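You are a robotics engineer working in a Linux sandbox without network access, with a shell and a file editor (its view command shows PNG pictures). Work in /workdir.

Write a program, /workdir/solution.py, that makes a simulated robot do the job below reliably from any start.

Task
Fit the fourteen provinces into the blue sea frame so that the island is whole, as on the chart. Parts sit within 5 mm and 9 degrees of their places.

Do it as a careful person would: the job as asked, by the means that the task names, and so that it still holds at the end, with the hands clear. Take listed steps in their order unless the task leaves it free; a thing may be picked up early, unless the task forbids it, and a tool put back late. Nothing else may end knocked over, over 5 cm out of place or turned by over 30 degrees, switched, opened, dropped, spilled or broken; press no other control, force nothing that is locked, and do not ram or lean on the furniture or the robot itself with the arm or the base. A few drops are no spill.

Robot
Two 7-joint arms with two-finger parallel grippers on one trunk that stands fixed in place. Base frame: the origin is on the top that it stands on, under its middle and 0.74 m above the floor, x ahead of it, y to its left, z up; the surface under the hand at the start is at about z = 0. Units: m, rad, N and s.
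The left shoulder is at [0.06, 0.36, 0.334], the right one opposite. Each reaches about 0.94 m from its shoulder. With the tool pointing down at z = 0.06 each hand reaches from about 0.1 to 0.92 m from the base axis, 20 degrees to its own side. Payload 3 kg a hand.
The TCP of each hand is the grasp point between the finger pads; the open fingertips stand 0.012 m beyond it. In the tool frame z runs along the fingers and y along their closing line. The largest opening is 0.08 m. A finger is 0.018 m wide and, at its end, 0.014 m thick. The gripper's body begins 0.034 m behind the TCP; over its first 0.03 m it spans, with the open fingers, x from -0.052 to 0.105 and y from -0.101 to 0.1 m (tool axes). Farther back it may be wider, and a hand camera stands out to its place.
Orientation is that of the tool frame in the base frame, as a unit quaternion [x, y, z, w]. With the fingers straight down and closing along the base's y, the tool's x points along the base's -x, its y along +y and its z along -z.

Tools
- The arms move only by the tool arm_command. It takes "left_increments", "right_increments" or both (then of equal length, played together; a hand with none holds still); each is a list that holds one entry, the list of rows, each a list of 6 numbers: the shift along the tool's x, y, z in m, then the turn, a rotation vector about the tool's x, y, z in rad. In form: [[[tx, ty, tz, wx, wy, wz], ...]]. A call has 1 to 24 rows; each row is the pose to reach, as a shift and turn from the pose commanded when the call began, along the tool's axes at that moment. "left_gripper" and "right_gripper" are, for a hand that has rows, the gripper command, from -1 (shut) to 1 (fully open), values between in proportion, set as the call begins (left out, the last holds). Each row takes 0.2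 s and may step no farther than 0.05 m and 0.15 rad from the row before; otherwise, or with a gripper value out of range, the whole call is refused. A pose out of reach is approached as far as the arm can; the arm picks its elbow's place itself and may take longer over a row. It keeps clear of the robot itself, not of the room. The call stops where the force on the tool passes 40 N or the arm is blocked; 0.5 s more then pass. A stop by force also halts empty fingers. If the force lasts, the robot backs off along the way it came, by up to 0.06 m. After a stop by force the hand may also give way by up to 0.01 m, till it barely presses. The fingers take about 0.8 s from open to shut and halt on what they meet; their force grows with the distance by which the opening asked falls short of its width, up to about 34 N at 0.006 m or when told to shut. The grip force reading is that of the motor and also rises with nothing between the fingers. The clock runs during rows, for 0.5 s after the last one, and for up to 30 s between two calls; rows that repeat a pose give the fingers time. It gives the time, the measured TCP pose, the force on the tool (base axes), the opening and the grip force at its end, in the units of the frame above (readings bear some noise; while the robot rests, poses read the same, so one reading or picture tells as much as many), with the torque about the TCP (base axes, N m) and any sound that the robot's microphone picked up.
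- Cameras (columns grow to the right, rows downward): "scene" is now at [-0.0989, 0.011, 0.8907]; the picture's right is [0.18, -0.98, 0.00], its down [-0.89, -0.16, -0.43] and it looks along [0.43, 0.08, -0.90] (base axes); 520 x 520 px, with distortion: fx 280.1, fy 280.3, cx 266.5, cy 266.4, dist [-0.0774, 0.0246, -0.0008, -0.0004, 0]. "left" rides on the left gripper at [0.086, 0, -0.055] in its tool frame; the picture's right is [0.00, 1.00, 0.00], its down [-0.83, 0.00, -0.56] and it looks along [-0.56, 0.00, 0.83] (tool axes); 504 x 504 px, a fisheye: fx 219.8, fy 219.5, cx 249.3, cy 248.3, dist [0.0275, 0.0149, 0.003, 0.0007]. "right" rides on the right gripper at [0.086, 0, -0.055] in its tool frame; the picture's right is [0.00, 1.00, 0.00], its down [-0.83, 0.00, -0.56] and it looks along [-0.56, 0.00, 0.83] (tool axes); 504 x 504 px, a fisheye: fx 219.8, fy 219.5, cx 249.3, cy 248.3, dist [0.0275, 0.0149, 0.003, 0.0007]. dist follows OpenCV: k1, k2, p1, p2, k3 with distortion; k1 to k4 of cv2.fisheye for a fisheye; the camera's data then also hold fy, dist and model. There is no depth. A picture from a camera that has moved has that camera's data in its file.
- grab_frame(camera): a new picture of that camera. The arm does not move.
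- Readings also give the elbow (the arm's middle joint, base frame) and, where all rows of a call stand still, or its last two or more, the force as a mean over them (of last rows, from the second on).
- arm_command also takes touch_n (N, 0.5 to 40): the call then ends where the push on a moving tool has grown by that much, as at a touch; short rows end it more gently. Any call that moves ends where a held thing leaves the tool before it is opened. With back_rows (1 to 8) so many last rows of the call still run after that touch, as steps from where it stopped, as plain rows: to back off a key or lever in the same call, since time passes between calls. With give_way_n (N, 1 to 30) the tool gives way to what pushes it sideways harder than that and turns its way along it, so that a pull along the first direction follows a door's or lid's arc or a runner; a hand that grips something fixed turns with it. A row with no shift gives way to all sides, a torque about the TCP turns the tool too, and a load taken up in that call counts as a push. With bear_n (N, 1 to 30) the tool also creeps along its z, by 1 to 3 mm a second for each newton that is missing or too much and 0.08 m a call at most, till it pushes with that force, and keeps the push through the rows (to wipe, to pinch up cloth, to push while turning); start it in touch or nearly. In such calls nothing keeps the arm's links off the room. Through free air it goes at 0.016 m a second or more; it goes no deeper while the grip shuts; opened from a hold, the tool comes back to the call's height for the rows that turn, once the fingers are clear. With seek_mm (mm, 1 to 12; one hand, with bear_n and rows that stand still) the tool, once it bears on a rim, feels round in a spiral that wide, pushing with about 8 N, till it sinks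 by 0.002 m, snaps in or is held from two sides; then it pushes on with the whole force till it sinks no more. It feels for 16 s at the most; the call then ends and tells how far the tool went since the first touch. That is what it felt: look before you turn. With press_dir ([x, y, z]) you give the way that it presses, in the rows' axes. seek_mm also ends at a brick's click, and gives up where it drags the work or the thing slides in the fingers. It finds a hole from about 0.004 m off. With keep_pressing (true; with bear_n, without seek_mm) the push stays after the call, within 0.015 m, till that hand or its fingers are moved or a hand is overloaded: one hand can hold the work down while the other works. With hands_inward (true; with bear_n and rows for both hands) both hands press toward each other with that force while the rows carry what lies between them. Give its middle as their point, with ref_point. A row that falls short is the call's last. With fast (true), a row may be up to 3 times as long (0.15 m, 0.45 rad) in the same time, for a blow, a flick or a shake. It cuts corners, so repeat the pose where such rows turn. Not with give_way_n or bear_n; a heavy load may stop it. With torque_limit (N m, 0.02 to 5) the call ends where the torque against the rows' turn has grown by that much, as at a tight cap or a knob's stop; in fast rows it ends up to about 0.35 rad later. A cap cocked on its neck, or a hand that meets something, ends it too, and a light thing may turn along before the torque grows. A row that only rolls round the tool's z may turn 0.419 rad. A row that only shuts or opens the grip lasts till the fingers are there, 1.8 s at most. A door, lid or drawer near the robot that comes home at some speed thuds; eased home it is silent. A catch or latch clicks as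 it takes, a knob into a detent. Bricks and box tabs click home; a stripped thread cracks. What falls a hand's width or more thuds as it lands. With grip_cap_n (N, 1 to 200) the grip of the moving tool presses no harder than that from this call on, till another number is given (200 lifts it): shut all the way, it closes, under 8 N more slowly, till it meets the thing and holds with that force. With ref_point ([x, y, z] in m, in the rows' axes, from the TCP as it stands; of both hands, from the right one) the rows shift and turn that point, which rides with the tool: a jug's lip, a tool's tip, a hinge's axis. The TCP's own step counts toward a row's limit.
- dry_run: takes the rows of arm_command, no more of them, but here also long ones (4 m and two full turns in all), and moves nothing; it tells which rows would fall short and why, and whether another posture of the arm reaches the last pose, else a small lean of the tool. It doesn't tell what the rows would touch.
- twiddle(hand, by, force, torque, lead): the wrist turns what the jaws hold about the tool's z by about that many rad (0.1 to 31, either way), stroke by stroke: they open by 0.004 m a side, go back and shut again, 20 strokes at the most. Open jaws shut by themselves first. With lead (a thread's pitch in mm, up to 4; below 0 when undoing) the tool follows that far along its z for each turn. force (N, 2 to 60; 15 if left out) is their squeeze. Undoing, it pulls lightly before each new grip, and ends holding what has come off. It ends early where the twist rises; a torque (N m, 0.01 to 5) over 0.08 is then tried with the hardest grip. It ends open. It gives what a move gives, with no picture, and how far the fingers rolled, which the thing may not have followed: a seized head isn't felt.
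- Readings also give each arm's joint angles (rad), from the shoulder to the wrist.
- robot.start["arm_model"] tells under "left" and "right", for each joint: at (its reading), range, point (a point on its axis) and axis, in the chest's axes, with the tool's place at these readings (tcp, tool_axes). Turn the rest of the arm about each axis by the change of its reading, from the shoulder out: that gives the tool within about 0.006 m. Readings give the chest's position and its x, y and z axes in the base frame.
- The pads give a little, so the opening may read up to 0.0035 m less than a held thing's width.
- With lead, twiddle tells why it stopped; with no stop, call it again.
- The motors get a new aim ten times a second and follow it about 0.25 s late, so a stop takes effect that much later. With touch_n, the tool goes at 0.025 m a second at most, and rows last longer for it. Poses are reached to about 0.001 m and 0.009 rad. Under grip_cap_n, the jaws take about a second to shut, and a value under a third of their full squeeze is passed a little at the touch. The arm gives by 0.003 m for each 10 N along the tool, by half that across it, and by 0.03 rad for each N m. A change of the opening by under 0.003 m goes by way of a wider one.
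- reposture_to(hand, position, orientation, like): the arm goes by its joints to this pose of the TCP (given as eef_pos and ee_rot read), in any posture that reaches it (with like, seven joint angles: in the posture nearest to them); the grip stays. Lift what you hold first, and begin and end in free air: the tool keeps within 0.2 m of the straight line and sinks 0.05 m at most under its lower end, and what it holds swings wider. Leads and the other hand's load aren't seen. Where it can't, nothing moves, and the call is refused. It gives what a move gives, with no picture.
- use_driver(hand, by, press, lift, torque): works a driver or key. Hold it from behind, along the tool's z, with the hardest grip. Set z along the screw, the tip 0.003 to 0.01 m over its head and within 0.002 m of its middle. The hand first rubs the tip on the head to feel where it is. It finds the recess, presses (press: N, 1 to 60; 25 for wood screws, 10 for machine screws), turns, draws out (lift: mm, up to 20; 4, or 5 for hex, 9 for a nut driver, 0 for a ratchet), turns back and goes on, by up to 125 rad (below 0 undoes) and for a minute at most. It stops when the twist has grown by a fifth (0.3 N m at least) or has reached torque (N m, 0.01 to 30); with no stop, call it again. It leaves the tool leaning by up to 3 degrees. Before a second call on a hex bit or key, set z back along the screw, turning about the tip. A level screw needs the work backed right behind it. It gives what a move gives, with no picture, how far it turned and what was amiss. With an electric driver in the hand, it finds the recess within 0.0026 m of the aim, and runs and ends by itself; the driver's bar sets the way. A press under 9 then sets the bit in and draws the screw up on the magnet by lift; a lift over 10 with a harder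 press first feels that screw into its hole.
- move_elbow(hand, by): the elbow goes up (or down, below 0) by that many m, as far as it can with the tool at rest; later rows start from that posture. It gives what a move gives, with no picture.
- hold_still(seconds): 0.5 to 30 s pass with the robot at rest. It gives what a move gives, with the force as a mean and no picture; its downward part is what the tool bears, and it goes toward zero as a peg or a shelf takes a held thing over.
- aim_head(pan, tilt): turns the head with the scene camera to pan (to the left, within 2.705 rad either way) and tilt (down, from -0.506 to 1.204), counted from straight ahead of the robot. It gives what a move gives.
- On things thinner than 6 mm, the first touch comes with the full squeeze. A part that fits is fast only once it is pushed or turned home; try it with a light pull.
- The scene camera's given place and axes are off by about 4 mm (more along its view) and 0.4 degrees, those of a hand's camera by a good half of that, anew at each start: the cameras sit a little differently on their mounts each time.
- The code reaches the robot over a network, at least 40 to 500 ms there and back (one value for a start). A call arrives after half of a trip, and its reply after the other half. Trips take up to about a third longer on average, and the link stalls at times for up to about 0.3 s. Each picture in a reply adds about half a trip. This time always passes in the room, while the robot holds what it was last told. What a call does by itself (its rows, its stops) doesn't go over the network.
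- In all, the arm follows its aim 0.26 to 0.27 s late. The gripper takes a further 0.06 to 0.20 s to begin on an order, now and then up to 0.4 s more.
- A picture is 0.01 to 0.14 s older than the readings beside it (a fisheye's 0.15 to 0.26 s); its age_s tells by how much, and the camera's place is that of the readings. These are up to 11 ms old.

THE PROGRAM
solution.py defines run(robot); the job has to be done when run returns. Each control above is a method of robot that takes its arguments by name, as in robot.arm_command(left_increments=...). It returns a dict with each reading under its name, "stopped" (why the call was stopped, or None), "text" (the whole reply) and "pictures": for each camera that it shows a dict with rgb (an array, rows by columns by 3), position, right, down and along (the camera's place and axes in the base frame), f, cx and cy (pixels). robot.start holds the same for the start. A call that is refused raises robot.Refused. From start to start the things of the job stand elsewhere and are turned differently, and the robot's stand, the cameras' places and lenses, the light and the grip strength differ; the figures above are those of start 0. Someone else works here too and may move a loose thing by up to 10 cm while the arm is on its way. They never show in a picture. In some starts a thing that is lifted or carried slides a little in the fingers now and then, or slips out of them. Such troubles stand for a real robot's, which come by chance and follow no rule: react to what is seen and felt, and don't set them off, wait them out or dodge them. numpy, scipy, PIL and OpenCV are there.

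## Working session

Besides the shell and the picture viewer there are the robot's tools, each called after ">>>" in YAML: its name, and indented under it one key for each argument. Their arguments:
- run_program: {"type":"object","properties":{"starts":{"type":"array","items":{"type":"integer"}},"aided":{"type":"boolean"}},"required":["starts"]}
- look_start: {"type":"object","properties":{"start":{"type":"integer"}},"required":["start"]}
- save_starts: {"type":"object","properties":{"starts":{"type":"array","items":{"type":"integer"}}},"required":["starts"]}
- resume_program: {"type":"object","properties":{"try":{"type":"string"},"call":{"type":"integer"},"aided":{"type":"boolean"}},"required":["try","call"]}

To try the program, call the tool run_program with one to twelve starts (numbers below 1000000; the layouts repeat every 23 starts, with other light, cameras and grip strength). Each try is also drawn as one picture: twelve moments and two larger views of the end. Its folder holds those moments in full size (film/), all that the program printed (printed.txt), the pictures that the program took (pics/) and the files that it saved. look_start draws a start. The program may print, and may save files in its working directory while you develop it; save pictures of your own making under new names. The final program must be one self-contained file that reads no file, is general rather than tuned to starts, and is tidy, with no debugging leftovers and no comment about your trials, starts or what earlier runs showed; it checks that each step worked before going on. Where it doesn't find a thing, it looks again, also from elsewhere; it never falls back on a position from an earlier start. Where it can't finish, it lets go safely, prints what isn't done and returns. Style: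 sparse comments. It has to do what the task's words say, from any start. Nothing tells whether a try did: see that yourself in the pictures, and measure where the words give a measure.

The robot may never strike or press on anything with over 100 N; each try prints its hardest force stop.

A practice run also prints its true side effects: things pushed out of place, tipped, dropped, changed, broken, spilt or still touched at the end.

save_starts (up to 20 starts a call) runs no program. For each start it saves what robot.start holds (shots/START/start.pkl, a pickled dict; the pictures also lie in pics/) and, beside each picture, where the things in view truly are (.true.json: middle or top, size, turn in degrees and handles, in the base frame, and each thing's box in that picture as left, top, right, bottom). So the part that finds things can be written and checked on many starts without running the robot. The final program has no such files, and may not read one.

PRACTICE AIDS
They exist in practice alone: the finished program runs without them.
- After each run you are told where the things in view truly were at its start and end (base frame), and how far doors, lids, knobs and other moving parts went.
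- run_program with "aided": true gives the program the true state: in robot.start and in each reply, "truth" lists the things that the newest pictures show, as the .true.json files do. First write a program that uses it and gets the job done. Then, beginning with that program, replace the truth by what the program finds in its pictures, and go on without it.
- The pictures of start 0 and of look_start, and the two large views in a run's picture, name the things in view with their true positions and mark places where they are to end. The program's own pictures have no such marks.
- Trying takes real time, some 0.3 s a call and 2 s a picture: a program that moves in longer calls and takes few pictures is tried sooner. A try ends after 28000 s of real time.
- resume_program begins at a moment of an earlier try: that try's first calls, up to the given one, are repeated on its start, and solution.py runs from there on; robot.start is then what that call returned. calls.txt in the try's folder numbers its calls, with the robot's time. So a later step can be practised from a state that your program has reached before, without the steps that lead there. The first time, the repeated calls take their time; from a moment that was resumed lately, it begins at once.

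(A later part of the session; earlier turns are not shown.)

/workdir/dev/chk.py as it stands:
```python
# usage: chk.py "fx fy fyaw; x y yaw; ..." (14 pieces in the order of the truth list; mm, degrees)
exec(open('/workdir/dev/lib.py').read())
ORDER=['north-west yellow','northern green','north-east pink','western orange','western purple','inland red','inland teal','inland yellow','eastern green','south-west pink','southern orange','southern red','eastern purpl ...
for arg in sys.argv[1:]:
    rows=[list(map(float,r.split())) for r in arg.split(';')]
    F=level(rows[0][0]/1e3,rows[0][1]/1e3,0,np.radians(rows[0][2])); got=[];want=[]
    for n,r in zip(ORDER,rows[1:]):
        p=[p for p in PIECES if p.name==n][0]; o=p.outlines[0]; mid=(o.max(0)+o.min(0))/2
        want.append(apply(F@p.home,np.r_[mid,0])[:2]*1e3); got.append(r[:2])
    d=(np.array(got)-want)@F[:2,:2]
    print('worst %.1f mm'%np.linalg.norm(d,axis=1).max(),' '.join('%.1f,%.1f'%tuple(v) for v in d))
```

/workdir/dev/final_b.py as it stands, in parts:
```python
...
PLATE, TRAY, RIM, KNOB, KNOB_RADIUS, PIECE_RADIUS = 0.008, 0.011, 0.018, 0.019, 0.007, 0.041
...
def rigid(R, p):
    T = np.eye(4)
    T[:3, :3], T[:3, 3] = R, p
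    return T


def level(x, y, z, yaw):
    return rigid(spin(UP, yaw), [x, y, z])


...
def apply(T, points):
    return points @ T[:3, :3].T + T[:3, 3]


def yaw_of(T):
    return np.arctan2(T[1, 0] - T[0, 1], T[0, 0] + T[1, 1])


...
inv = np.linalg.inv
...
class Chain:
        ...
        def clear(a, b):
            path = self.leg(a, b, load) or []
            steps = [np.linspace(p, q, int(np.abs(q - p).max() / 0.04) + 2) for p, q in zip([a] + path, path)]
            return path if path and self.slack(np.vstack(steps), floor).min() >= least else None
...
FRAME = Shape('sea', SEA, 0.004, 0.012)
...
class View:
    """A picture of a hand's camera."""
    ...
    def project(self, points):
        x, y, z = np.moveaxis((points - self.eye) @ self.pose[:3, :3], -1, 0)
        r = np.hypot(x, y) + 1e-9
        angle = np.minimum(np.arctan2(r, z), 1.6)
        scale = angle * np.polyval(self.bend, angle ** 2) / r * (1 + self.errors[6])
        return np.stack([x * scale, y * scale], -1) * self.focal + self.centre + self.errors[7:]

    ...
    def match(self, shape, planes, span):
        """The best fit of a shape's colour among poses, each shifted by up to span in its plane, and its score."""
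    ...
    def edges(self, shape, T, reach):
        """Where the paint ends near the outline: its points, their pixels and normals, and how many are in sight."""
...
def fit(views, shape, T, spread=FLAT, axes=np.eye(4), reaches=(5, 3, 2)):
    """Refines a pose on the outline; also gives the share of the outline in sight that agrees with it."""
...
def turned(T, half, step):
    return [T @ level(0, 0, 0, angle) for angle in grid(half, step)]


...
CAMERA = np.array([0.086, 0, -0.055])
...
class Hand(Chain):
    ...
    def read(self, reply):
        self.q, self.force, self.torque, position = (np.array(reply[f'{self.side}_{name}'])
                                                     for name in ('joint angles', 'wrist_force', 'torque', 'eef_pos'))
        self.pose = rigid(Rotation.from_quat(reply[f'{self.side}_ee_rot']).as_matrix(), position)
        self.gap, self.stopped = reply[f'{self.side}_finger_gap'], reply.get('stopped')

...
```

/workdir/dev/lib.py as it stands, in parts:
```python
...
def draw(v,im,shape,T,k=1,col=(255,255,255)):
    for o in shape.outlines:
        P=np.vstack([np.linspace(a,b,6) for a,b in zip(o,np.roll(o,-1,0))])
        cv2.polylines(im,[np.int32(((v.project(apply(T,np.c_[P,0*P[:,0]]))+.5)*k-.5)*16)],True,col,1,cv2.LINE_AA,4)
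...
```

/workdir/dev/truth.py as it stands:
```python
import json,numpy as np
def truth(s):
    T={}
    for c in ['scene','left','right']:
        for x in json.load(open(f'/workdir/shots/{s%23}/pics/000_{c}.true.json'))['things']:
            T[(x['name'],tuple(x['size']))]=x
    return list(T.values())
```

View /workdir/dev/s115.png

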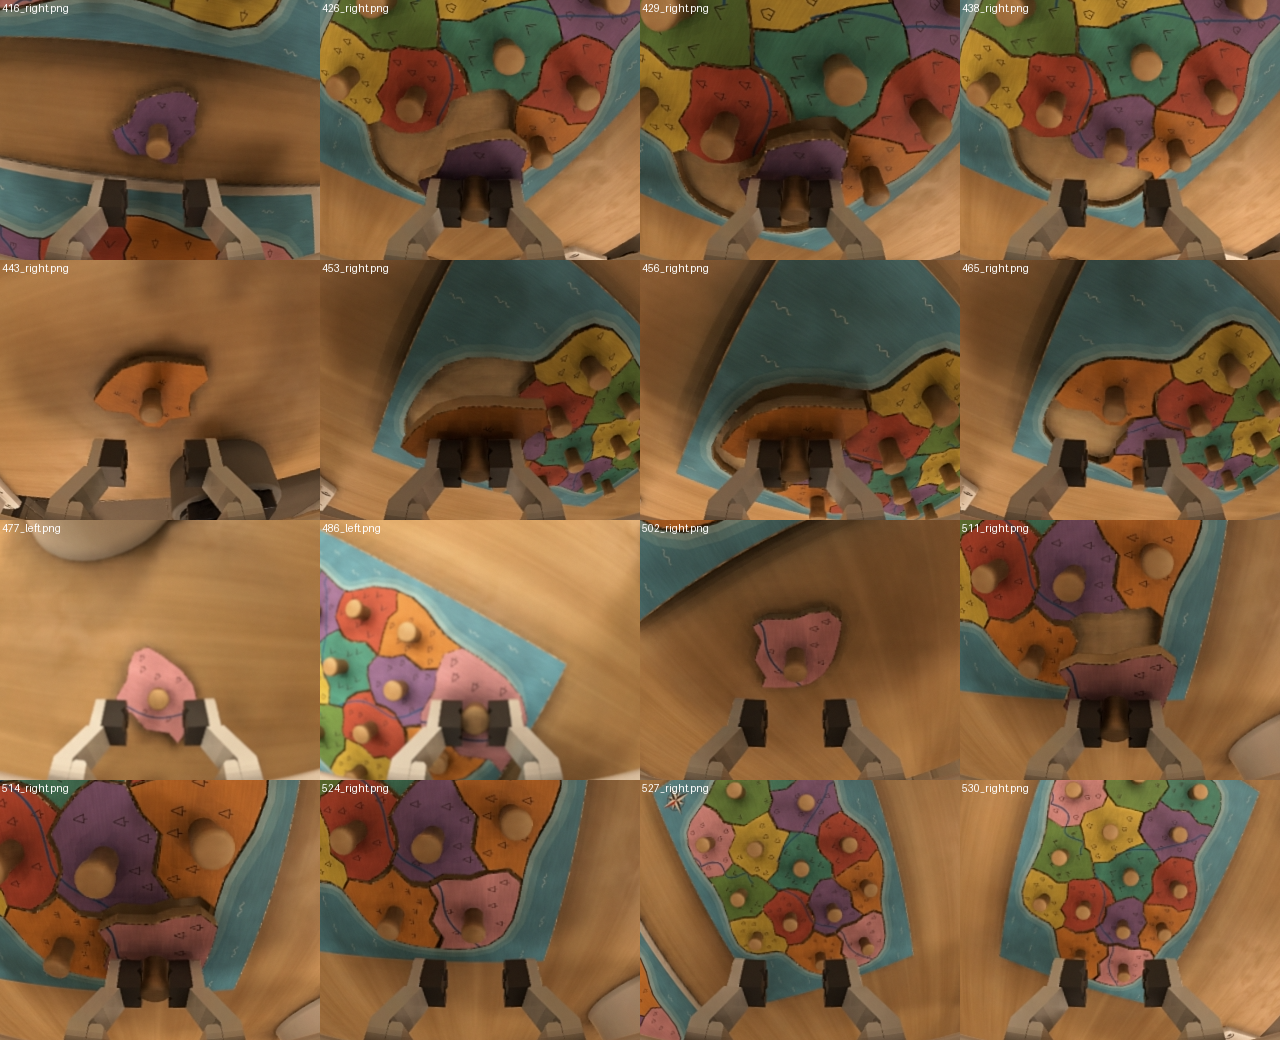

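>>> run_program:
  starts: [123,124,125,127,128,129,130,131,132,133,134]

```text
start 123: the program ran to its end; ended at 799 s after 573 calls; force stops 0; side effects: none; picture: runs/022_start123/film.png
truly, at the start (base frame, m): blue sea frame middle [0.371, -0.045, 0.009], turned -80.0 degrees; yellow province piece middle [0.352, 0.311, 0.014], turned -152.0 degrees; green province piece middle [0.181, 0.009, 0.014], turned -78.0 degrees; pink province piece middle [0.491, -0.379, 0.014], turned 62.0 degrees; orange province piece middle [0.369, -0.411, 0.014], turned 178.0 degrees; purple province piece middle [0.291, 0.412, 0.014], turned 55.0 degrees; red province piece middle [0.543, 0.335, 0.014], turned 15.0 degrees; teal province piece middle [0.431, 0.169, 0.014], turned -96.0 degrees; yellow province piece middle [0.434, -0.284, 0.014], turned -171.0 degrees; green province piece middle [0.144, -0.177, 0.014], turned 43.0 degrees; pink province piece middle [0.677, 0.291, 0.014], turned 86.0 degrees; orange province piece middle [0.445, 0.4, 0.014], turned -155.0 degrees; red province piece middle [0.441, 0.28, 0.014], turned 0.0 degrees; purple province piece middle [0.2, -0.364, 0.014], turned 45.0 degrees; teal province piece middle [0.218, -0.266, 0.014], turned -99.0 degrees; island chart middle [0.612, -0.061, 0.133], turned -90.0 degrees
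truly, at the end (base frame, m): blue sea frame middle [0.371, -0.045, 0.009], turned -80.0 degrees; yellow province piece middle [0.421, 0.01, 0.025], turned -81.0 degrees; green province piece middle [0.422, -0.044, 0.025], turned -79.0 degrees; pink province piece middle [0.441, -0.099, 0.025], turned -80.0 degrees; orange province piece middle [0.365, 0.044, 0.025], turned -81.0 degrees; purple province piece middle [0.34, -0.011, 0.025], turned -80.0 degrees; red province piece middle [0.381, -0.007, 0.025], turned -81.0 degrees; teal province piece middle [0.367, -0.057, 0.025], turned -80.0 degrees; yellow province piece middle [0.396, -0.081, 0.025], turned -79.0 degrees; green province piece middle [0.409, -0.134, 0.025], turned -79.0 degrees; pink province piece middle [0.311, 0.038, 0.025], turned -79.0 degrees; orange province piece middle [0.306, -0.023, 0.025], turned -79.0 degrees; red province piece middle [0.317, -0.071, 0.025], turned -80.0 degrees; purple province piece middle [0.348, -0.108, 0.025], turned -80.0 degrees; teal province piece middle [0.356, -0.152, 0.025], turned -79.0 degrees
The eastern green province needs another go: it does not go down.
The north-east pink province needs another go: the right arm did not arrive: stopped (right hand): the held thing left the tool; the commanded pose is now the measured one.
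The western purple province needs another go: the left arm has no room.
The western orange province needs another go: it is not where it was.

start 124: the program ran to its end; ended at 678 s after 514 calls; force stops 0; side effects: none; picture: runs/022_start124/film.png
truly, at the start (base frame, m): blue sea frame middle [0.35, -0.005, 0.009], turned -93.0 degrees; yellow province piece middle [0.332, 0.303, 0.014], turned 150.0 degrees; green province piece middle [0.361, 0.464, 0.014], turned 56.0 degrees; pink province piece middle [0.367, -0.341, 0.014], turned -146.0 degrees; orange province piece middle [0.281, -0.222, 0.014], turned -167.0 degrees; purple province piece middle [0.489, 0.313, 0.014], turned 162.0 degrees; red province piece middle [0.63, 0.336, 0.014], turned -81.0 degrees; teal province piece middle [0.317, 0.193, 0.014], turned 3.0 degrees; yellow province piece middle [0.386, -0.228, 0.014], turned 99.0 degrees; green province piece middle [0.139, -0.206, 0.014], turned 14.0 degrees; pink province piece middle [0.465, 0.394, 0.014], turned 176.0 degrees; orange province piece middle [0.157, 0.255, 0.014], turned -17.0 degrees; red province piece middle [0.408, 0.193, 0.014], turned -16.0 degrees; purple province piece middle [0.128, 0.018, 0.014], turned -140.0 degrees; teal province piece middle [0.477, -0.34, 0.014], turned -32.0 degrees; island chart middle [0.587, 0.011, 0.133], turned -93.0 degrees
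truly, at the end (base frame, m): blue sea frame middle [0.35, -0.005, 0.009], turned -93.0 degrees; yellow province piece middle [0.412, 0.037, 0.025], turned -95.0 degrees; green province piece middle [0.4, -0.015, 0.025], turned -93.0 degrees; pink province piece middle [0.406, -0.073, 0.025], turned -95.0 degrees; orange province piece middle [0.365, 0.085, 0.025], turned -94.0 degrees; purple province piece middle [0.327, 0.037, 0.025], turned -94.0 degrees; red province piece middle [0.369, 0.032, 0.025], turned -94.0 degrees; teal province piece middle [0.344, -0.015, 0.025], turned -92.0 degrees; yellow province piece middle [0.365, -0.045, 0.025], turned -93.0 degrees; green province piece middle [0.365, -0.1, 0.025], turned -93.0 degrees; pink province piece middle [0.311, 0.09, 0.025], turned -93.0 degrees; orange province piece middle [0.292, 0.032, 0.025], turned -94.0 degrees; red province piece middle [0.291, -0.017, 0.025], turned -94.0 degrees; purple province piece middle [0.313, -0.061, 0.025], turned -94.0 degrees; teal province piece middle [0.309, -0.105, 0.025], turned -93.0 degrees

start 125: the program ran to its end; ended at 583 s after 476 calls; force stops 0; side effects: none; picture: runs/022_start125/film.png
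truly, at the start (base frame, m): blue sea frame middle [0.374, 0.019, 0.009], turned -94.0 degrees; yellow province piece middle [0.351, 0.353, 0.014], turned -147.0 degrees; green province piece middle [0.064, 0.144, 0.014], turned -45.0 degrees; pink province piece middle [0.496, -0.371, 0.014], turned 160.0 degrees; orange province piece middle [0.318, -0.248, 0.014], turned 2.0 degrees; purple province piece middle [0.51, 0.5, 0.014], turned -94.0 degrees; red province piece middle [0.537, 0.357, 0.014], turned -28.0 degrees; teal province piece middle [0.244, 0.396, 0.014], turned -11.0 degrees; yellow province piece middle [0.147, 0.039, 0.014], turned 117.0 degrees; green province piece middle [0.217, -0.274, 0.014], turned -13.0 degrees; pink province piece middle [0.387, 0.26, 0.014], turned 178.0 degrees; orange province piece middle [0.309, 0.489, 0.014], turned 163.0 degrees; red province piece middle [0.47, 0.245, 0.014], turned -19.0 degrees; purple province piece middle [0.478, -0.227, 0.014], turned 43.0 degrees; teal province piece middle [0.178, -0.178, 0.014], turned 111.0 degrees; island chart middle [0.641, 0.04, 0.133], turned -90.0 degrees
truly, at the end (base frame, m): blue sea frame middle [0.374, 0.019, 0.009], turned -94.0 degrees; yellow province piece middle [0.436, 0.06, 0.025], turned -95.0 degrees; green province piece middle [0.424, 0.008, 0.025], turned -94.0 degrees; pink province piece middle [0.429, -0.05, 0.025], turned -94.0 degrees; orange province piece middle [0.39, 0.107, 0.025], turned -95.0 degrees; purple province piece middle [0.352, 0.06, 0.025], turned -95.0 degrees; red province piece middle [0.394, 0.055, 0.025], turned -95.0 degrees; teal province piece middle [0.367, 0.009, 0.025], turned -93.0 degrees; yellow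 province piece middle [0.388, -0.021, 0.025], turned -92.0 degrees; green province piece middle [0.388, -0.076, 0.025], turned -93.0 degrees; pink province piece middle [0.336, 0.114, 0.025], turned -94.0 degrees; orange province piece middle [0.316, 0.057, 0.025], turned -94.0 degrees; red province piece middle [0.315, 0.007, 0.025], turned -94.0 degrees; purple province piece middle [0.336, -0.036, 0.025], turned -94.0 degrees; teal province piece middle [0.332, -0.08, 0.025], turned -94.0 degrees
The south-east teal province needs another go: it is not where it was.
The inland teal province needs another go: the left arm cannot get there: it found no way there; nothing moved.

start 127: the program ran to its end; ended at 699 s after 499 calls; force stops 0; side effects: none; picture: runs/022_start127/film.png
truly, at the start (base frame, m): blue sea frame middle [0.38, 0.279, 0.009], turned 0.0 degrees; yellow province piece middle [0.403, 0.595, 0.014], turned 150.0 degrees; green province piece middle [0.165, 0.25, 0.014], turned 12.0 degrees; pink province piece middle [0.193, 0.079, 0.014], turned 22.0 degrees; orange province piece middle [0.044, 0.132, 0.014], turned 169.0 degrees; purple province piece middle [0.297, 0.664, 0.014], turned -106.0 degrees; red province piece middle [0.282, 0.453, 0.014], turned 113.0 degrees; teal province piece middle [0.436, 0.499, 0.014], turned 66.0 degrees; yellow province piece middle [0.334, -0.032, 0.014], turned 163.0 degrees; green province piece middle [0.18, -0.038, 0.014], turned 133.0 degrees; pink province piece middle [0.572, 0.51, 0.014], turned -13.0 degrees; orange province piece middle [0.173, 0.54, 0.014], turned -110.0 degrees; red province piece middle [0.42, 0.77, 0.014], turned 53.0 degrees;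 purple province piece middle [0.451, 0.05, 0.014], turned -174.0 degrees; teal province piece middle [0.314, 0.096, 0.014], turned 90.0 degrees; island chart middle [0.644, 0.246, 0.133], turned -88.0 degrees
truly, at the end (base frame, m): blue sea frame middle [0.38, 0.279, 0.009], turned 0.0 degrees; yellow province piece middle [0.335, 0.339, 0.025], turned -1.0 degrees; green province piece middle [0.388, 0.33, 0.025], turned -1.0 degrees; pink province piece middle [0.446, 0.338, 0.025], turned -2.0 degrees; orange province piece middle [0.291, 0.29, 0.025], turned -1.0 degrees; purple province piece middle [0.341, 0.255, 0.025], turned -1.0 degrees; red province piece middle [0.343, 0.297, 0.025], turned -1.0 degrees; teal province piece middle [0.391, 0.273, 0.025], turned 0.0 degrees; yellow province piece middle [0.419, 0.296, 0.025], turned 0.0 degrees; green province piece middle [0.475, 0.298, 0.025], turned 0.0 degrees; pink province piece middle [0.288, 0.236, 0.025], turned 0.0 degrees; orange province piece middle [0.346, 0.219, 0.025], turned 0.0 degrees; red province piece middle [0.395, 0.221, 0.025], turned 0.0 degrees; purple province piece middle [0.438, 0.245, 0.025], turned -1.0 degrees; teal province piece middle [0.482, 0.243, 0.025], turned -1.0 degrees

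start 128: the program ran to its end; ended at 729 s after 528 calls; force stops 0; side effects: none; picture: runs/022_start128/film.png
truly, at the start (base frame, m): blue sea frame middle [0.37, -0.095, 0.009], turned -97.0 degrees; yellow province piece middle [0.411, 0.166, 0.014], turned -169.0 degrees; green province piece middle [0.169, 0.27, 0.014], turned 137.0 degrees; pink province piece middle [0.49, -0.455, 0.014], turned 147.0 degrees; orange province piece middle [0.306, -0.344, 0.014], turned -100.0 degrees; purple province piece middle [0.438, 0.37, 0.014], turned -102.0 degrees; red province piece middle [0.27, 0.28, 0.014], turned -92.0 degrees; teal province piece middle [0.672, 0.161, 0.014], turned -144.0 degrees; yellow province piece middle [0.179, -0.193, 0.014], turned -21.0 degrees; green province piece middle [0.196, -0.065, 0.014], turned 71.0 degrees; pink province piece middle [0.455, 0.254, 0.014], turned 23.0 degrees; orange province piece middle [0.098, 0.131, 0.014], turned 162.0 degrees; red province piece middle [0.501, 0.112, 0.014], turned -125.0 degrees; purple province piece middle [0.437, -0.337, 0.014], turned -14.0 degrees; teal province piece middle [0.282, -0.453, 0.014], turned 89.0 degrees; island chart middle [0.64, -0.163, 0.133], turned -92.0 degrees
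truly, at the end (base frame, m): blue sea frame middle [0.37, -0.095, 0.009], turned -97.0 degrees; yellow province piece middle [0.435, -0.057, 0.025], turned -98.0 degrees; green province piece middle [0.42, -0.11, 0.025], turned -97.0 degrees; pink province piece middle [0.421, -0.168, 0.025], turned -98.0 degrees; orange province piece middle [0.392, -0.007, 0.025], turned -98.0 degrees; purple province piece middle [0.351, -0.053, 0.025], turned -97.0 degrees; red province piece middle [0.393, -0.06, 0.025], turned -98.0 degrees; teal province piece middle [0.364, -0.105, 0.025], turned -96.0 degrees; yellow province piece middle [0.384, -0.137, 0.025], turned -97.0 degrees; green province piece middle [0.378, -0.192, 0.025], turned -98.0 degrees; pink province piece middle [0.339, 0.002, 0.025], turned -98.0 degrees; orange province piece middle [0.315, -0.054, 0.025], turned -97.0 degrees; red province piece middle [0.311, -0.103, 0.025], turned -97.0 degrees; purple province piece middle [0.33, -0.148, 0.025], turned -98.0 degrees; teal province piece middle [0.322, -0.192, 0.025], turned -97.0 degrees; round sand layer middle [0.244, -0.696, 0.006], turned -86.0 degrees
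The north-east pink province needs another go: it is not where it was.
The northern green province needs another go: the right arm cannot get there: it found no way there; nothing moved.

start 129: the program ran to its end; ended at 748 s after 499 calls; force stops 0; side effects: none; picture: runs/022_start129/film.png
truly, at the start (base frame, m): blue sea frame middle [0.335, -0.018, 0.009], turned -90.0 degrees; yellow province piece middle [0.308, 0.314, 0.014], turned 179.0 degrees; green province piece middle [0.438, 0.422, 0.014], turned 169.0 degrees; pink province piece middle [0.53, -0.336, 0.014], turned 80.0 degrees; orange province piece middle [0.245, -0.223, 0.014], turned 154.0 degrees; purple province piece middle [0.249, 0.239, 0.014], turned 7.0 degrees; red province piece middle [0.313, 0.384, 0.014], turned 173.0 degrees; teal province piece middle [0.597, 0.31, 0.014], turned -110.0 degrees; yellow province piece middle [0.366, -0.251, 0.014], turned -73.0 degrees; green province piece middle [0.102, -0.141, 0.014], turned -56.0 degrees; pink province piece middle [0.489, 0.279, 0.014], turned 115.0 degrees; orange province piece middle [0.149, 0.065, 0.014], turned -79.0 degrees; red province piece middle [0.44, 0.178, 0.014], turned -104.0 degrees; purple province piece middle [0.457, -0.228, 0.014], turned 87.0 degrees; teal province piece middle [0.441, -0.434, 0.014], turned -25.0 degrees; island chart middle [0.652, -0.014, 0.133], turned -90.0 degrees
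truly, at the end (base frame, m): blue sea frame middle [0.335, -0.018, 0.009], turned -90.0 degrees; yellow province piece middle [0.394, 0.028, 0.025], turned -90.0 degrees; green province piece middle [0.385, -0.026, 0.025], turned -90.0 degrees; pink province piece middle [0.394, -0.084, 0.025], turned -91.0 degrees; orange province piece middle [0.344, 0.072, 0.025], turned -91.0 degrees; purple province piece middle [0.31, 0.021, 0.025], turned -91.0 degrees; red province piece middle [0.352, 0.019, 0.025], turned -91.0 degrees; teal province piece middle [0.329, -0.03, 0.025], turned -89.0 degrees; yellow province piece middle [0.353, -0.057, 0.025], turned -90.0 degrees; green province piece middle [0.355, -0.113, 0.025], turned -90.0 degrees; pink province piece middle [0.291, 0.074, 0.025], turned -89.0 degrees; orange province piece middle [0.275, 0.014, 0.025], turned -89.0 degrees; red province piece middle [0.278, -0.035, 0.025], turned -89.0 degrees; purple province piece middle [0.301, -0.076, 0.025], turned -90.0 degrees; teal province piece middle [0.3, -0.12, 0.025], turned -90.0 degrees
The south-west pink province needs another go: it is not where it was.
The south-west pink province needs another go: it is not in the fingers as it should be.

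start 130: the program ran to its end; ended at 749 s after 487 calls; force stops 0; side effects: none; picture: runs/022_start130/film.png
truly, at the start (base frame, m): blue sea frame middle [0.287, -0.06, 0.009], turned -90.0 degrees; yellow province piece middle [0.303, 0.258, 0.014], turned -170.0 degrees; green province piece middle [0.145, 0.237, 0.014], turned 35.0 degrees; pink province piece middle [0.27, -0.351, 0.014], turned 179.0 degrees; orange province piece middle [0.125, -0.02, 0.014], turned -12.0 degrees; purple province piece middle [0.328, 0.341, 0.014], turned 12.0 degrees; red province piece middle [0.413, 0.257, 0.014], turned 108.0 degrees; teal province piece middle [0.25, 0.141, 0.014], turned 10.0 degrees; yellow province piece middle [0.425, -0.417, 0.014], turned -101.0 degrees; green province piece middle [0.158, -0.27, 0.014], turned -82.0 degrees; pink province piece middle [0.577, 0.207, 0.014], turned -5.0 degrees; orange province piece middle [0.356, 0.137, 0.014], turned -15.0 degrees; red province piece middle [0.447, -0.09, 0.014], turned 15.0 degrees; purple province piece middle [0.435, -0.267, 0.014], turned -151.0 degrees; teal province piece middle [0.332, -0.273, 0.014], turned 78.0 degrees; island chart middle [0.597, -0.091, 0.133], turned -91.0 degrees
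truly, at the end (base frame, m): blue sea frame middle [0.287, -0.06, 0.009], turned -90.0 degrees; yellow province piece middle [0.347, -0.014, 0.025], turned -90.0 degrees; green province piece middle [0.338, -0.068, 0.025], turned -89.0 degrees; pink province piece middle [0.347, -0.125, 0.025], turned -92.0 degrees; orange province piece middle [0.298, 0.03, 0.025], turned -90.0 degrees; purple province piece middle [0.263, -0.02, 0.025], turned -91.0 degrees; red province piece middle [0.306, -0.023, 0.025], turned -90.0 degrees; teal province piece middle [0.281, -0.071, 0.025], turned -89.0 degrees; yellow province piece middle [0.305, -0.099, 0.025], turned -90.0 degrees; green province piece middle [0.307, -0.155, 0.025], turned -90.0 degrees; pink province piece middle [0.243, 0.033, 0.025], turned -90.0 degrees; orange province piece middle [0.228, -0.027, 0.025], turned -90.0 degrees; red province piece middle [0.23, -0.077, 0.025], turned -89.0 degrees; purple province piece middle [0.254, -0.118, 0.025], turned -91.0 degrees; teal province piece middle [0.252, -0.162, 0.025], turned -90.0 degrees; round sand layer middle [0.194, -0.646, 0.006], turned -86.0 degrees
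The north-east pink province needs another go: it is not in the fingers as it should be.

start 131: the program ran to its end; ended at 711 s after 459 calls; force stops 0; side effects: none; picture: runs/022_start131/film.png
truly, at the start (base frame, m): blue sea frame middle [0.337, -0.01, 0.009], turned -90.0 degrees; yellow province piece middle [0.25, 0.259, 0.014], turned 176.0 degrees; green province piece middle [0.109, 0.111, 0.014], turned -143.0 degrees; pink province piece middle [0.475, -0.326, 0.014], turned -46.0 degrees; orange province piece middle [0.135, -0.053, 0.014], turned -144.0 degrees; purple province piece middle [0.389, 0.485, 0.014], turned -77.0 degrees; red province piece middle [0.537, 0.436, 0.014], turned 27.0 degrees; teal province piece middle [0.355, 0.197, 0.014], turned -7.0 degrees; yellow province piece middle [0.202, -0.376, 0.014], turned -51.0 degrees; green province piece middle [0.253, -0.234, 0.014], turned -149.0 degrees; pink province piece middle [0.493, 0.102, 0.014], turned 168.0 degrees; orange province piece middle [0.45, 0.273, 0.014], turned -173.0 degrees; red province piece middle [0.452, 0.192, 0.014], turned 26.0 degrees; purple province piece middle [0.375, -0.317, 0.014], turned 117.0 degrees; teal province piece middle [0.085, -0.164, 0.014], turned 110.0 degrees; island chart middle [0.641, -0.01, 0.133], turned -90.0 degrees
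truly, at the end (base frame, m): blue sea frame middle [0.277, -0.023, 0.009], turned -89.0 degrees; yellow province piece middle [0.336, 0.025, 0.025], turned -89.0 degrees; green province piece middle [0.328, -0.029, 0.025], turned -89.0 degrees; pink province piece middle [0.339, -0.086, 0.025], turned -89.0 degrees; orange province piece middle [0.286, 0.067, 0.025], turned -89.0 degrees; purple province piece middle [0.252, 0.016, 0.025], turned -89.0 degrees; red province piece middle [0.294, 0.015, 0.025], turned -89.0 degrees; teal province piece middle [0.271, -0.033, 0.025], turned -89.0 degrees; yellow province piece middle [0.296, -0.061, 0.025], turned -88.0 degrees; green province piece middle [0.299, -0.117, 0.025], turned -89.0 degrees; pink province piece middle [0.231, 0.068, 0.025], turned -88.0 degrees; orange province piece middle [0.217, 0.009, 0.025], turned -88.0 degrees; red province piece middle [0.22, -0.04, 0.025], turned -88.0 degrees; purple province piece middle [0.245, -0.081, 0.025], turned -89.0 degrees; teal province piece middle [0.245, -0.125, 0.025], turned -89.0 degrees

start 132: the program ran to its end; ended at 654 s after 492 calls; force stops 0; side effects: none; picture: runs/022_start132/film.png
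truly, at the start (base frame, m): blue sea frame middle [0.255, -0.021, 0.009], turned -171.0 degrees; yellow province piece middle [0.375, 0.287, 0.014], turned -149.0 degrees; green province piece middle [0.259, 0.187, 0.014], turned -64.0 degrees; pink province piece middle [0.558, -0.32, 0.014], turned 115.0 degrees; orange province piece middle [0.226, -0.246, 0.014], turned -2.0 degrees; purple province piece middle [0.471, 0.139, 0.014], turned -91.0 degrees; red province piece middle [0.395, 0.435, 0.014], turned 78.0 degrees; teal province piece middle [0.47, -0.084, 0.014], turned -2.0 degrees; yellow province piece middle [0.309, -0.311, 0.014], turned -173.0 degrees; green province piece middle [0.036, -0.186, 0.014], turned 15.0 degrees; pink province piece middle [0.578, 0.292, 0.014], turned 91.0 degrees; orange province piece middle [0.059, 0.239, 0.014], turned 78.0 degrees; red province piece middle [0.473, 0.269, 0.014], turned -52.0 degrees; purple province piece middle [0.444, -0.263, 0.014], turned 19.0 degrees; teal province piece middle [0.319, -0.196, 0.014], turned -68.0 degrees; island chart middle [0.632, 0.0, 0.133], turned -92.0 degrees
truly, at the end (base frame, m): blue sea frame middle [0.255, -0.021, 0.009], turned -171.0 degrees; yellow province piece middle [0.309, -0.073, 0.025], turned -172.0 degrees; green province piece middle [0.255, -0.073, 0.025], turned -171.0 degrees; pink province piece middle [0.2, -0.09, 0.025], turned -172.0 degrees; orange province piece middle [0.345, -0.017, 0.025], turned -172.0 degrees; purple province piece middle [0.29, 0.01, 0.025], turned -171.0 degrees; red province piece middle [0.294, -0.032, 0.025], turned -172.0 degrees; teal province piece middle [0.244, -0.017, 0.025], turned -170.0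 degrees; yellow province piece middle [0.22, -0.045, 0.025], turned -171.0 degrees; green province piece middle [0.165, -0.056, 0.025], turned -171.0 degrees; pink province piece middle [0.339, 0.036, 0.025], turned -171.0 degrees; orange province piece middle [0.278, 0.043, 0.025], turned -171.0 degrees; red province piece middle [0.23, 0.033, 0.025], turned -170.0 degrees; purple province piece middle [0.193, 0.003, 0.025], turned -171.0 degrees; teal province piece middle [0.149, -0.003, 0.025], turned -170.0 degrees

start 133: the program ran to its end; ended at 713 s after 524 calls; force stops 0; side effects: none; picture: runs/022_start133/film.png
truly, at the start (base frame, m): blue sea frame middle [0.373, 0.088, 0.009], turned -89.0 degrees; yellow province piece middle [0.387, 0.41, 0.014], turned 174.0 degrees; green province piece middle [0.185, 0.299, 0.014], turned 1.0 degrees; pink province piece middle [0.488, -0.239, 0.014], turned -109.0 degrees; orange province piece middle [0.184, -0.095, 0.014], turned 79.0 degrees; purple province piece middle [0.192, 0.208, 0.014], turned 91.0 degrees; red province piece middle [0.364, 0.499, 0.014], turned -116.0 degrees; teal province piece middle [0.299, 0.292, 0.014], turned 18.0 degrees; yellow province piece middle [0.275, -0.121, 0.014], turned -96.0 degrees; green province piece middle [0.143, -0.241, 0.014], turned -43.0 degrees; pink province piece middle [0.592, 0.366, 0.014], turned -96.0 degrees; red province piece middle [0.429, 0.326, 0.014], turned -60.0 degrees; purple province piece middle [0.389, -0.139, 0.014], turned -45.0 degrees; teal province piece middle [0.194, 0.061, 0.014], turned 12.0 degrees; island chart middle [0.635, 0.079, 0.133], turned -89.0 degrees
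truly, at the end (base frame, m): blue sea frame middle [0.373, 0.088, 0.009], turned -89.0 degrees; yellow province piece middle [0.431, 0.134, 0.025], turned -90.0 degrees; green province piece middle [0.423, 0.081, 0.025], turned -90.0 degrees; pink province piece middle [0.433, 0.024, 0.025], turned -90.0 degrees; orange province piece middle [0.382, 0.178, 0.025], turned -90.0 degrees; purple province piece middle [0.347, 0.128, 0.025], turned -90.0 degrees; red province piece middle [0.39, 0.125, 0.025], turned -90.0 degrees; teal province piece middle [0.366, 0.078, 0.025], turned -88.0 degrees; yellow province piece middle [0.391, 0.05, 0.025], turned -89.0 degrees; green province piece middle [0.394, -0.006, 0.025], turned -89.0 degrees; pink province piece middle [0.327, 0.18, 0.025], turned -89.0 degrees; orange province piece middle [0.312, 0.12, 0.025], turned -89.0 degrees; red province piece middle [0.316, 0.071, 0.025], turned -89.0 degrees; purple province piece middle [0.34, 0.03, 0.025], turned -89.0 degrees; teal province piece middle [0.339, -0.014, 0.025], turned -89.0 degrees
The eastern green province needs another go: the left arm cannot get there: it found no way there; nothing moved.
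The southern red province needs another go: it is not where it was.

start 134: the program ran to its end; ended at 660 s after 481 calls; force stops 0; side effects: none; picture: runs/022_start134/film.png
truly, at the start (base frame, m): blue sea frame middle [0.336, 0.41, 0.009], turned -170.0 degrees; yellow province piece middle [0.35, 0.64, 0.014], turned -165.0 degrees; green province piece middle [0.246, 0.587, 0.014], turned -74.0 degrees; pink province piece middle [0.503, 0.078, 0.014], turned -17.0 degrees; orange province piece middle [0.194, 0.177, 0.014], turned 91.0 degrees; purple province piece middle [0.495, 0.726, 0.014], turned -138.0 degrees; red province piece middle [0.123, 0.684, 0.014], turned -92.0 degrees; teal province piece middle [0.411, 0.817, 0.014], turned 82.0 degrees; yellow province piece middle [0.401, 0.071, 0.014], turned 128.0 degrees; green province piece middle [0.266, 0.047, 0.014], turned -164.0 degrees; pink province piece middle [0.599, 0.708, 0.014], turned -63.0 degrees; orange province piece middle [0.342, 0.721, 0.014], turned 4.0 degrees; red province piece middle [0.436, 0.63, 0.014], turned 26.0 degrees; purple province piece middle [0.49, 0.205, 0.014], turned 63.0 degrees; teal province piece middle [0.328, 0.208, 0.014], turned 43.0 degrees; lighthouse lantern middle [0.408, -0.136, 0.011], turned 180.0 degrees
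truly, at the end (base frame, m): blue sea frame middle [0.336, 0.41, 0.009], turned -170.0 degrees; yellow province piece middle [0.392, 0.36, 0.025], turned -170.0 degrees; green province piece middle [0.338, 0.358, 0.025], turned -170.0 degrees; pink province piece middle [0.283, 0.339, 0.025], turned -171.0 degrees; orange province piece middle [0.427, 0.416, 0.025], turned -170.0 degrees; purple province piece middle [0.371, 0.441, 0.025], turned -170.0 degrees; red province piece middle [0.376, 0.399, 0.025], turned -170.0 degrees; teal province piece middle [0.324, 0.414, 0.025], turned -169.0 degrees; yellow province piece middle [0.301, 0.385, 0.025], turned -169.0 degrees; green province piece middle [0.247, 0.373, 0.025], turned -170.0 degrees; pink province piece middle [0.419, 0.47, 0.025], turned -170.0 degrees; orange province piece middle [0.358, 0.475, 0.025], turned -169.0 degrees; red province piece middle [0.31, 0.464, 0.025], turned -169.0 degrees; purple province piece middle [0.273, 0.433, 0.025], turned -170.0 degrees; teal province piece middle [0.229, 0.426, 0.025], turned -170.0 degrees
The inland teal province needs another go: the left arm cannot take it there.
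```

```bash
cd /workdir; python3 dev/chk.py \
"371 -45 -80;421 10;422 -44;441 -99;365 44;340 -11;381 -7;367 -57;396 -81;409 -134;311 38;306 -23;317 -71;348 -108;356 -152" \
"350 -5 -93;412 37;400 -15;406 -73;365 85;327 37;369 32;344 -15;365 -45;365 -100;311 90;292 32;291 -17;313 -61;309 -105" \
"374 19 -94;436 60;424 8;429 -50;390 107;352 60;394 55;367 9;388 -21;388 -76;336 114;316 57;315 7;336 -36;332 -80" \
"380 279 0;335 339;388 330;446 338;291 290;341 255;343 297;391 273;419 296;475 298;288 236;346 219;395 221;438 245;482 243" \
"370 -95 -97;435 -57;420 -110;421 -168;392 -7;351 -53;393 -60;364 -105;384 -137;378 -192;339 2;315 -54;311 -103;330 -148;322 -192" \
"335 -18 -90;394 28;385 -26;394 -84;344 72;310 21;352 19;329 -30;353 -57;355 -113;291 74;275 14;278 -35;301 -76;300 -120" \
"287 -60 -90;347 -14;338 -68;347 -125;298 30;263 -20;306 -23;281 -71;305 -99;307 -155;243 33;228 -27;230 -77;254 -118;252 -162" \
"277 -23 -89;336 25;328 -29;339 -86;286 67;252 16;294 15;271 -33;296 -61;299 -117;231 68;217 9;220 -40;245 -81;245 -125" \
"255 -21 -171;309 -73;255 -73;200 -90;345 -17;290 10;294 -32;244 -17;220 -45;165 -56;339 36;278 43;230 33;193 3;149 -3" \
"373 88 -89;431 134;423 81;433 24;382 178;347 128;390 125;366 78;391 50;394 -6;327 180;312 120;316 71;340 30;339 -14" \
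"336 410 -170;392 360;338 358;283 339;427 416;371 441;376 399;324 414;301 385;247 373;419 470;358 475;310 464;273 433;229 426" | cut -c1-12 | tr '\n' ';'; echo
cat > dev/t35.py <<'E'
exec(open('/workdir/dev/lib.py').read())
import glob,json
from PIL import Image
def load(f):
    j=json.load(open(f[:-4]+'.json')); return j
fs=sorted(glob.glob('runs/022_start131/pics/*.png')); print(len(fs),[f.split('/')[-1] for f in fs[:50]]); print(load(fs[5]))
E
python3 dev/t35.py
```

```text
worst 2.7 mm;worst 1.8 mm;worst 2.6 mm;worst 3.0 mm;worst 2.9 mm;worst 2.6 mm;worst 2.6 mm;worst 2.1 mm;worst 2.2 mm;worst 2.1 mm;worst 1.7 mm;
78 ['000_left.png', '000_right.png', '000_scene.png', '007_left.png', '010_right.png', '016_left.png', '020_left.png', '025_left.png', '029_left.png', '032_left.png', '038_left.png', '043_left.png', '047_left.png', '051_left.png', '054_left.png', '060_left.png', '071_right.png', '074_right.png', '078_right.png', '081_right.png', '095_left.png', '107_left.png', '110_left.png', '120_left.png', '127_left.png', '138_left.png', '142_left.png', '152_left.png', '155_left.png', '165_left.png', '168_left.png', '178_left.png', '181_left.png', '191_left.png', '195_left.png', '204_left.png', '213_right.png', '223_right.png', '226_right.png', '236_right.png', '247_left.png', '257_left.png', '260_left.png', '270_left.png', '281_right.png', '290_right.png', '293_right.png', '303_right.png', '308_right.png', '318_right.png']
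{'position': [0.2604, 0.2505, 0.3995], 'right': [0.0016, 1.0, -0.001], 'down': [0.9397, -0.0011, 0.342], 'along': [0.342, -0.0015, -0.9397], 'f': 219.8, 'cx': 249.3, 'cy': 248.3, 'fy': 219.5, 'dist': [0.0275, 0.0149, 0.003, 0.0007], 'model': 'fisheye', 'age_s': 0.206}
```

```bash
cd /workdir; cat > dev/t35.py <<'E'
exec(open('/workdir/dev/lib.py').read())
import glob,json
from PIL import Image
def view_of(f,gap=0.027):
    j=json.load(open(f[:-4]+'.json')); j['rgb']=np.array(Image.open(f).convert('RGB'))
    C=rigid(np.array([j['right'],j['down'],j['along']]).T,j['position'])
    mount=rigid(np.array([[0,1,0],[-0.829,0,-0.559],[-0.559,0,0.829]]).T,CAMERA)
    return View(j,gap,C@inv(mount))
if __name__=='__main__':
  A=level(.337,-.01,RIM,-np.pi/2); B=level(.277,-.023,RIM,np.radians(-89))
  for f in sorted(glob.glob('runs/022_start131/pics/*.png'))[3:]:
    v=view_of(f); a=v.match(FRAME,[A],0.008)[1]; b=v.match(FRAME,[B],0.008)[1]
    if max(a,b)>0.25: print(f.split('/')[-1][:-4],'A' if a>b else 'B','z%.2f'%v.tool[2,3],end=' | ')
E
python3 dev/t35.py
```

```text
007_left A z0.36 | 010_right A z0.36 | 016_left A z0.33 | 025_left A z0.32 | 029_left A z0.09 | 032_left A z0.09 | 038_left B z0.09 | 043_left B z0.08 | 047_left B z0.13 | 051_left B z0.12 | 054_left B z0.13 | 060_left B z0.12 | 071_right B z0.09 | 074_right B z0.09 | 078_right B z0.09 | 081_right B z0.09 | 107_left B z0.07 | 120_left B z0.07 | 138_left B z0.07 | 142_left B z0.05 | 152_left B z0.07 | 155_left B z0.06 | 165_left B z0.07 | 168_left B z0.04 | 178_left B z0.07 | 191_left B z0.07 | 195_left B z0.04 | 204_left B z0.07 | 223_right B z0.07 | 236_right B z0.07 | 257_left B z0.07 | 260_left B z0.05 | 270_left B z0.07 | 290_right B z0.07 | 293_right B z0.04 | 303_right B z0.07 | 308_right B z0.06 | 318_right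 B z0.07 | 321_right B z0.04 | 330_right B z0.07 | 345_right B z0.07 | 348_right B z0.04 | 358_right B z0.07 | 377_left B z0.07 | 380_left B z0.05 | 389_left B z0.07 | 402_left B z0.07 | 405_left B z0.04 | 415_left B z0.07 | 430_left B z0.07 | 433_left B z0.05 | 443_left B z0.07 | 446_left B z0.06 | 455_left B z0.07 | 458_left B z0.05 | 468_left B z0.07 | 488_right B z0.07 | 491_right B z0.04 | 500_right B z0.07 | 503_right B z0.15 | 506_right B z0.15 | 
```

```bash
cd /workdir; cat > dev/t36.py <<'E'
exec(open('/workdir/dev/t35.py').read().rsplit('if __name__',1)[0])
out=[]
for run,name in (('021_start115','south-west pink'),('022_start129','south-west pink'),('022_start130','north-east pink')):
    p=[p for p in PIECES if p.name==name][0]
    for f in sorted(glob.glob(f'runs/{run}/pics/*.png'))[15:]:
        v=view_of(f,0.0125)
        if v.tool[2,3]>0.085: continue
        px=v.project(apply(v.tool,np.array([[0.016,0,0.016]])))[0].astype(int)
        patch=v.labels[px[1]-6:px[1]+6,px[0]-12:px[0]+12]
        if (patch==p.colour).mean()<0.3: continue
        c=v.tool[:3,3]-[0,0,0.0155]
        T,s=v.match(p,turned(level(*c,0),np.pi,0.05),0.006)
        T,share=fit([v],p,T,[0.002,0.002,0.002,0.05,0.05,0.05])
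        e=v.edges(p,T,3)
        print(run,f.split('/')[-1],'z %.3f lean %.2f score %.2f share %.2f good %d seen %d'%(v.tool[2,3],v.tool[2,0],s,share,len(e[0]),e[3]))
        if share<0.55 and s>0.3:
            im=np.clip(v.rgb,0,255).astype(np.uint8); im=cv2.resize(im,None,fx=2,fy=2); draw(v,im,p,T,2)
            for q in e[1]: cv2.circle(im,tuple(np.int32((q+.5)*2)),2,(0,255,0),-1)
            lab=cv2.resize(PAL[v.labels]*v.clear[...,None].astype(np.uint8),None,fx=2,fy=2,interpolation=0)
            im=im[450:750,320:680].copy(); cv2.putText(im,run[-3:]+' '+f.split('/')[-1][:3],(3,15),0,0.5,(0,0,0))
            out.append(np.vstack([im,lab[450:750,320:680]]))
Image.fromarray(np.hstack(out[:4])).save('dev/pink.png')
E
python3 dev/t36.py
```

```text
021_start115 214_right.png z 0.063 lean -0.00 score 0.14 share 0.09 good 14 seen 85
021_start115 225_right.png z 0.073 lean -0.00 score 0.36 share 0.37 good 33 seen 59
021_start115 228_right.png z 0.046 lean -0.00 score 0.36 share 0.44 good 37 seen 61
021_start115 477_left.png z 0.065 lean 0.64 score 0.33 share 0.25 good 41 seen 62
021_start115 486_left.png z 0.075 lean 0.64 score 0.38 share 0.20 good 14 seen 66
021_start115 502_right.png z 0.063 lean -0.01 score 0.16 share 0.12 good 20 seen 84
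021_start115 511_right.png z 0.073 lean -0.01 score 0.41 share 0.63 good 39 seen 60
021_start115 514_right.png z 0.045 lean -0.01 score 0.41 share 0.60 good 39 seen 63
021_start115 524_right.png z 0.072 lean -0.01 score 0.16 share 0.01 good 3 seen 71
022_start129 214_right.png z 0.073 lean -0.00 score 0.36 share 0.41 good 49 seen 70
022_start129 217_right.png z 0.045 lean -0.00 score 0.37 share 0.37 good 35 seen 70
022_start129 498_right.png z 0.063 lean -0.01 score 0.15 share 0.05 good 16 seen 83
022_start129 508_right.png z 0.074 lean -0.01 score 0.46 share 0.29 good 24 seen 78
022_start129 517_right.png z 0.063 lean 0.00 score 0.15 share 0.04 good 7 seen 78
022_start129 527_right.png z 0.073 lean -0.00 score 0.50 share 0.56 good 46 seen 80
022_start129 530_right.png z 0.045 lean -0.00 score 0.49 share 0.35 good 28 seen 80
022_start129 539_right.png z 0.073 lean -0.00 score 0.14 share 0.04 good 7 seen 74
022_start130 217_left.png z 0.075 lean -0.26 score 0.57 share 0.72 good 66 seen 93
022_start130 220_left.png z 0.047 lean -0.25 score 0.53 share 0.41 good 39 seen 93
022_start130 231_left.png z 0.062 lean -0.00 score 0.15 share 0.13 good 15 seen 60
022_start130 241_left.png z 0.072 lean -0.00 score 0.41 share 0.94 good 67 seen 67
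022_start130 244_left.png z 0.044 lean -0.00 score 0.40 share 0.73 good 49 seen 67
022_start130 254_left.png z 0.072 lean -0.00 score 0.18 share 0.09 good 15 seen 69
022_start130 502_left.png z 0.063 lean -0.00 score 0.17 share 0.17 good 26 seen 85
022_start130 513_left.png z 0.073 lean -0.00 score 0.32 share 0.20 good 47 seen 85
022_start130 516_left.png z 0.045 lean -0.01 score 0.34 share 0.19 good 29 seen 83
022_start130 526_left.png z 0.073 lean 0.00 score 0.14 share 0.03 good 5 seen 73
```

View /workdir/dev/pink.png

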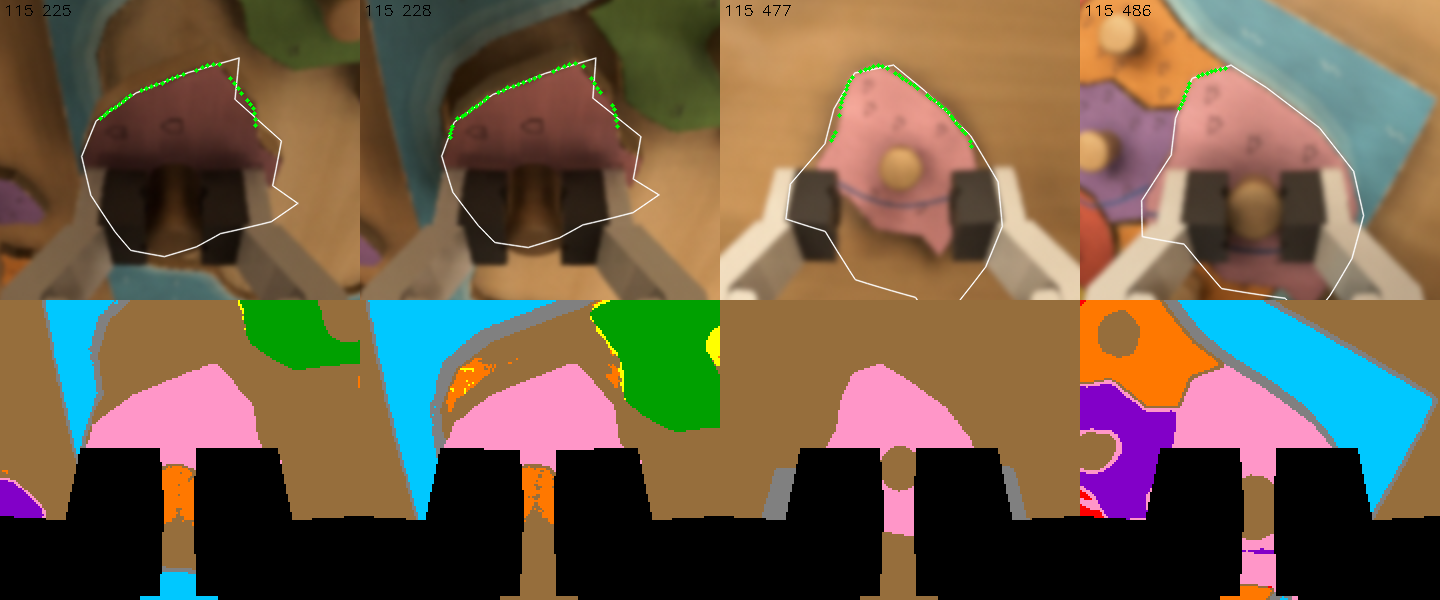

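```bash
cd /workdir; cat > dev/t37.py <<'E'
exec(open('/workdir/dev/t35.py').read().rsplit('if __name__',1)[0])
out=[]
for f,name in (('022_start129/pics/508_right','south-west pink'),('022_start129/pics/530_right','south-west pink'),('022_start130/pics/220_left','north-east pink'),('021_start115/pics/486_left','south-west pink')):
    p=[p for p in PIECES if p.name==name][0]
    v=view_of(f'runs/{f}.png',0.0125)
    c=v.tool[:3,3]-[0,0,0.0155]
    T,s=v.match(p,turned(level(*c,0),np.pi,0.05),0.006)
    T,share=fit([v],p,T,[0.002,0.002,0.002,0.05,0.05,0.05])
    e=v.edges(p,T,3); print(f,'score %.2f share %.2f'%(s,share),len(e[0]),e[3],off(level(*c,yaw_of(T)),T))
    im=np.clip(v.rgb*1.3,0,255).astype(np.uint8); im=cv2.resize(im,None,fx=3,fy=3); raw=im.copy(); draw(v,im,p,T,3)
    for q in e[1]: cv2.circle(im,tuple(np.int32((q+.5)*3)),2,(0,255,0),-1)
    out.append(np.vstack([raw[690:1020,540:960],im[690:1020,540:960]]))
Image.fromarray(np.hstack(out)).save('dev/pink.png')
E
python3 dev/t37.py
```

```text
022_start129/pics/508_right score 0.46 share 0.29 24 78 [-2.12 0.88 1.86 | 0.19 0.14 -0.00]
022_start129/pics/530_right score 0.49 share 0.35 28 80 [-1.53 1.79 0.95 | -0.21 -1.42 -0.00]
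022_start130/pics/220_left score 0.53 share 0.41 39 93 [-4.45 -2.01 0.79 | 0.39 0.37 -0.00]
021_start115/pics/486_left score 0.38 share 0.20 14 66 [2.04 -2.05 0.13 | 0.11 -0.23 0.00]
```

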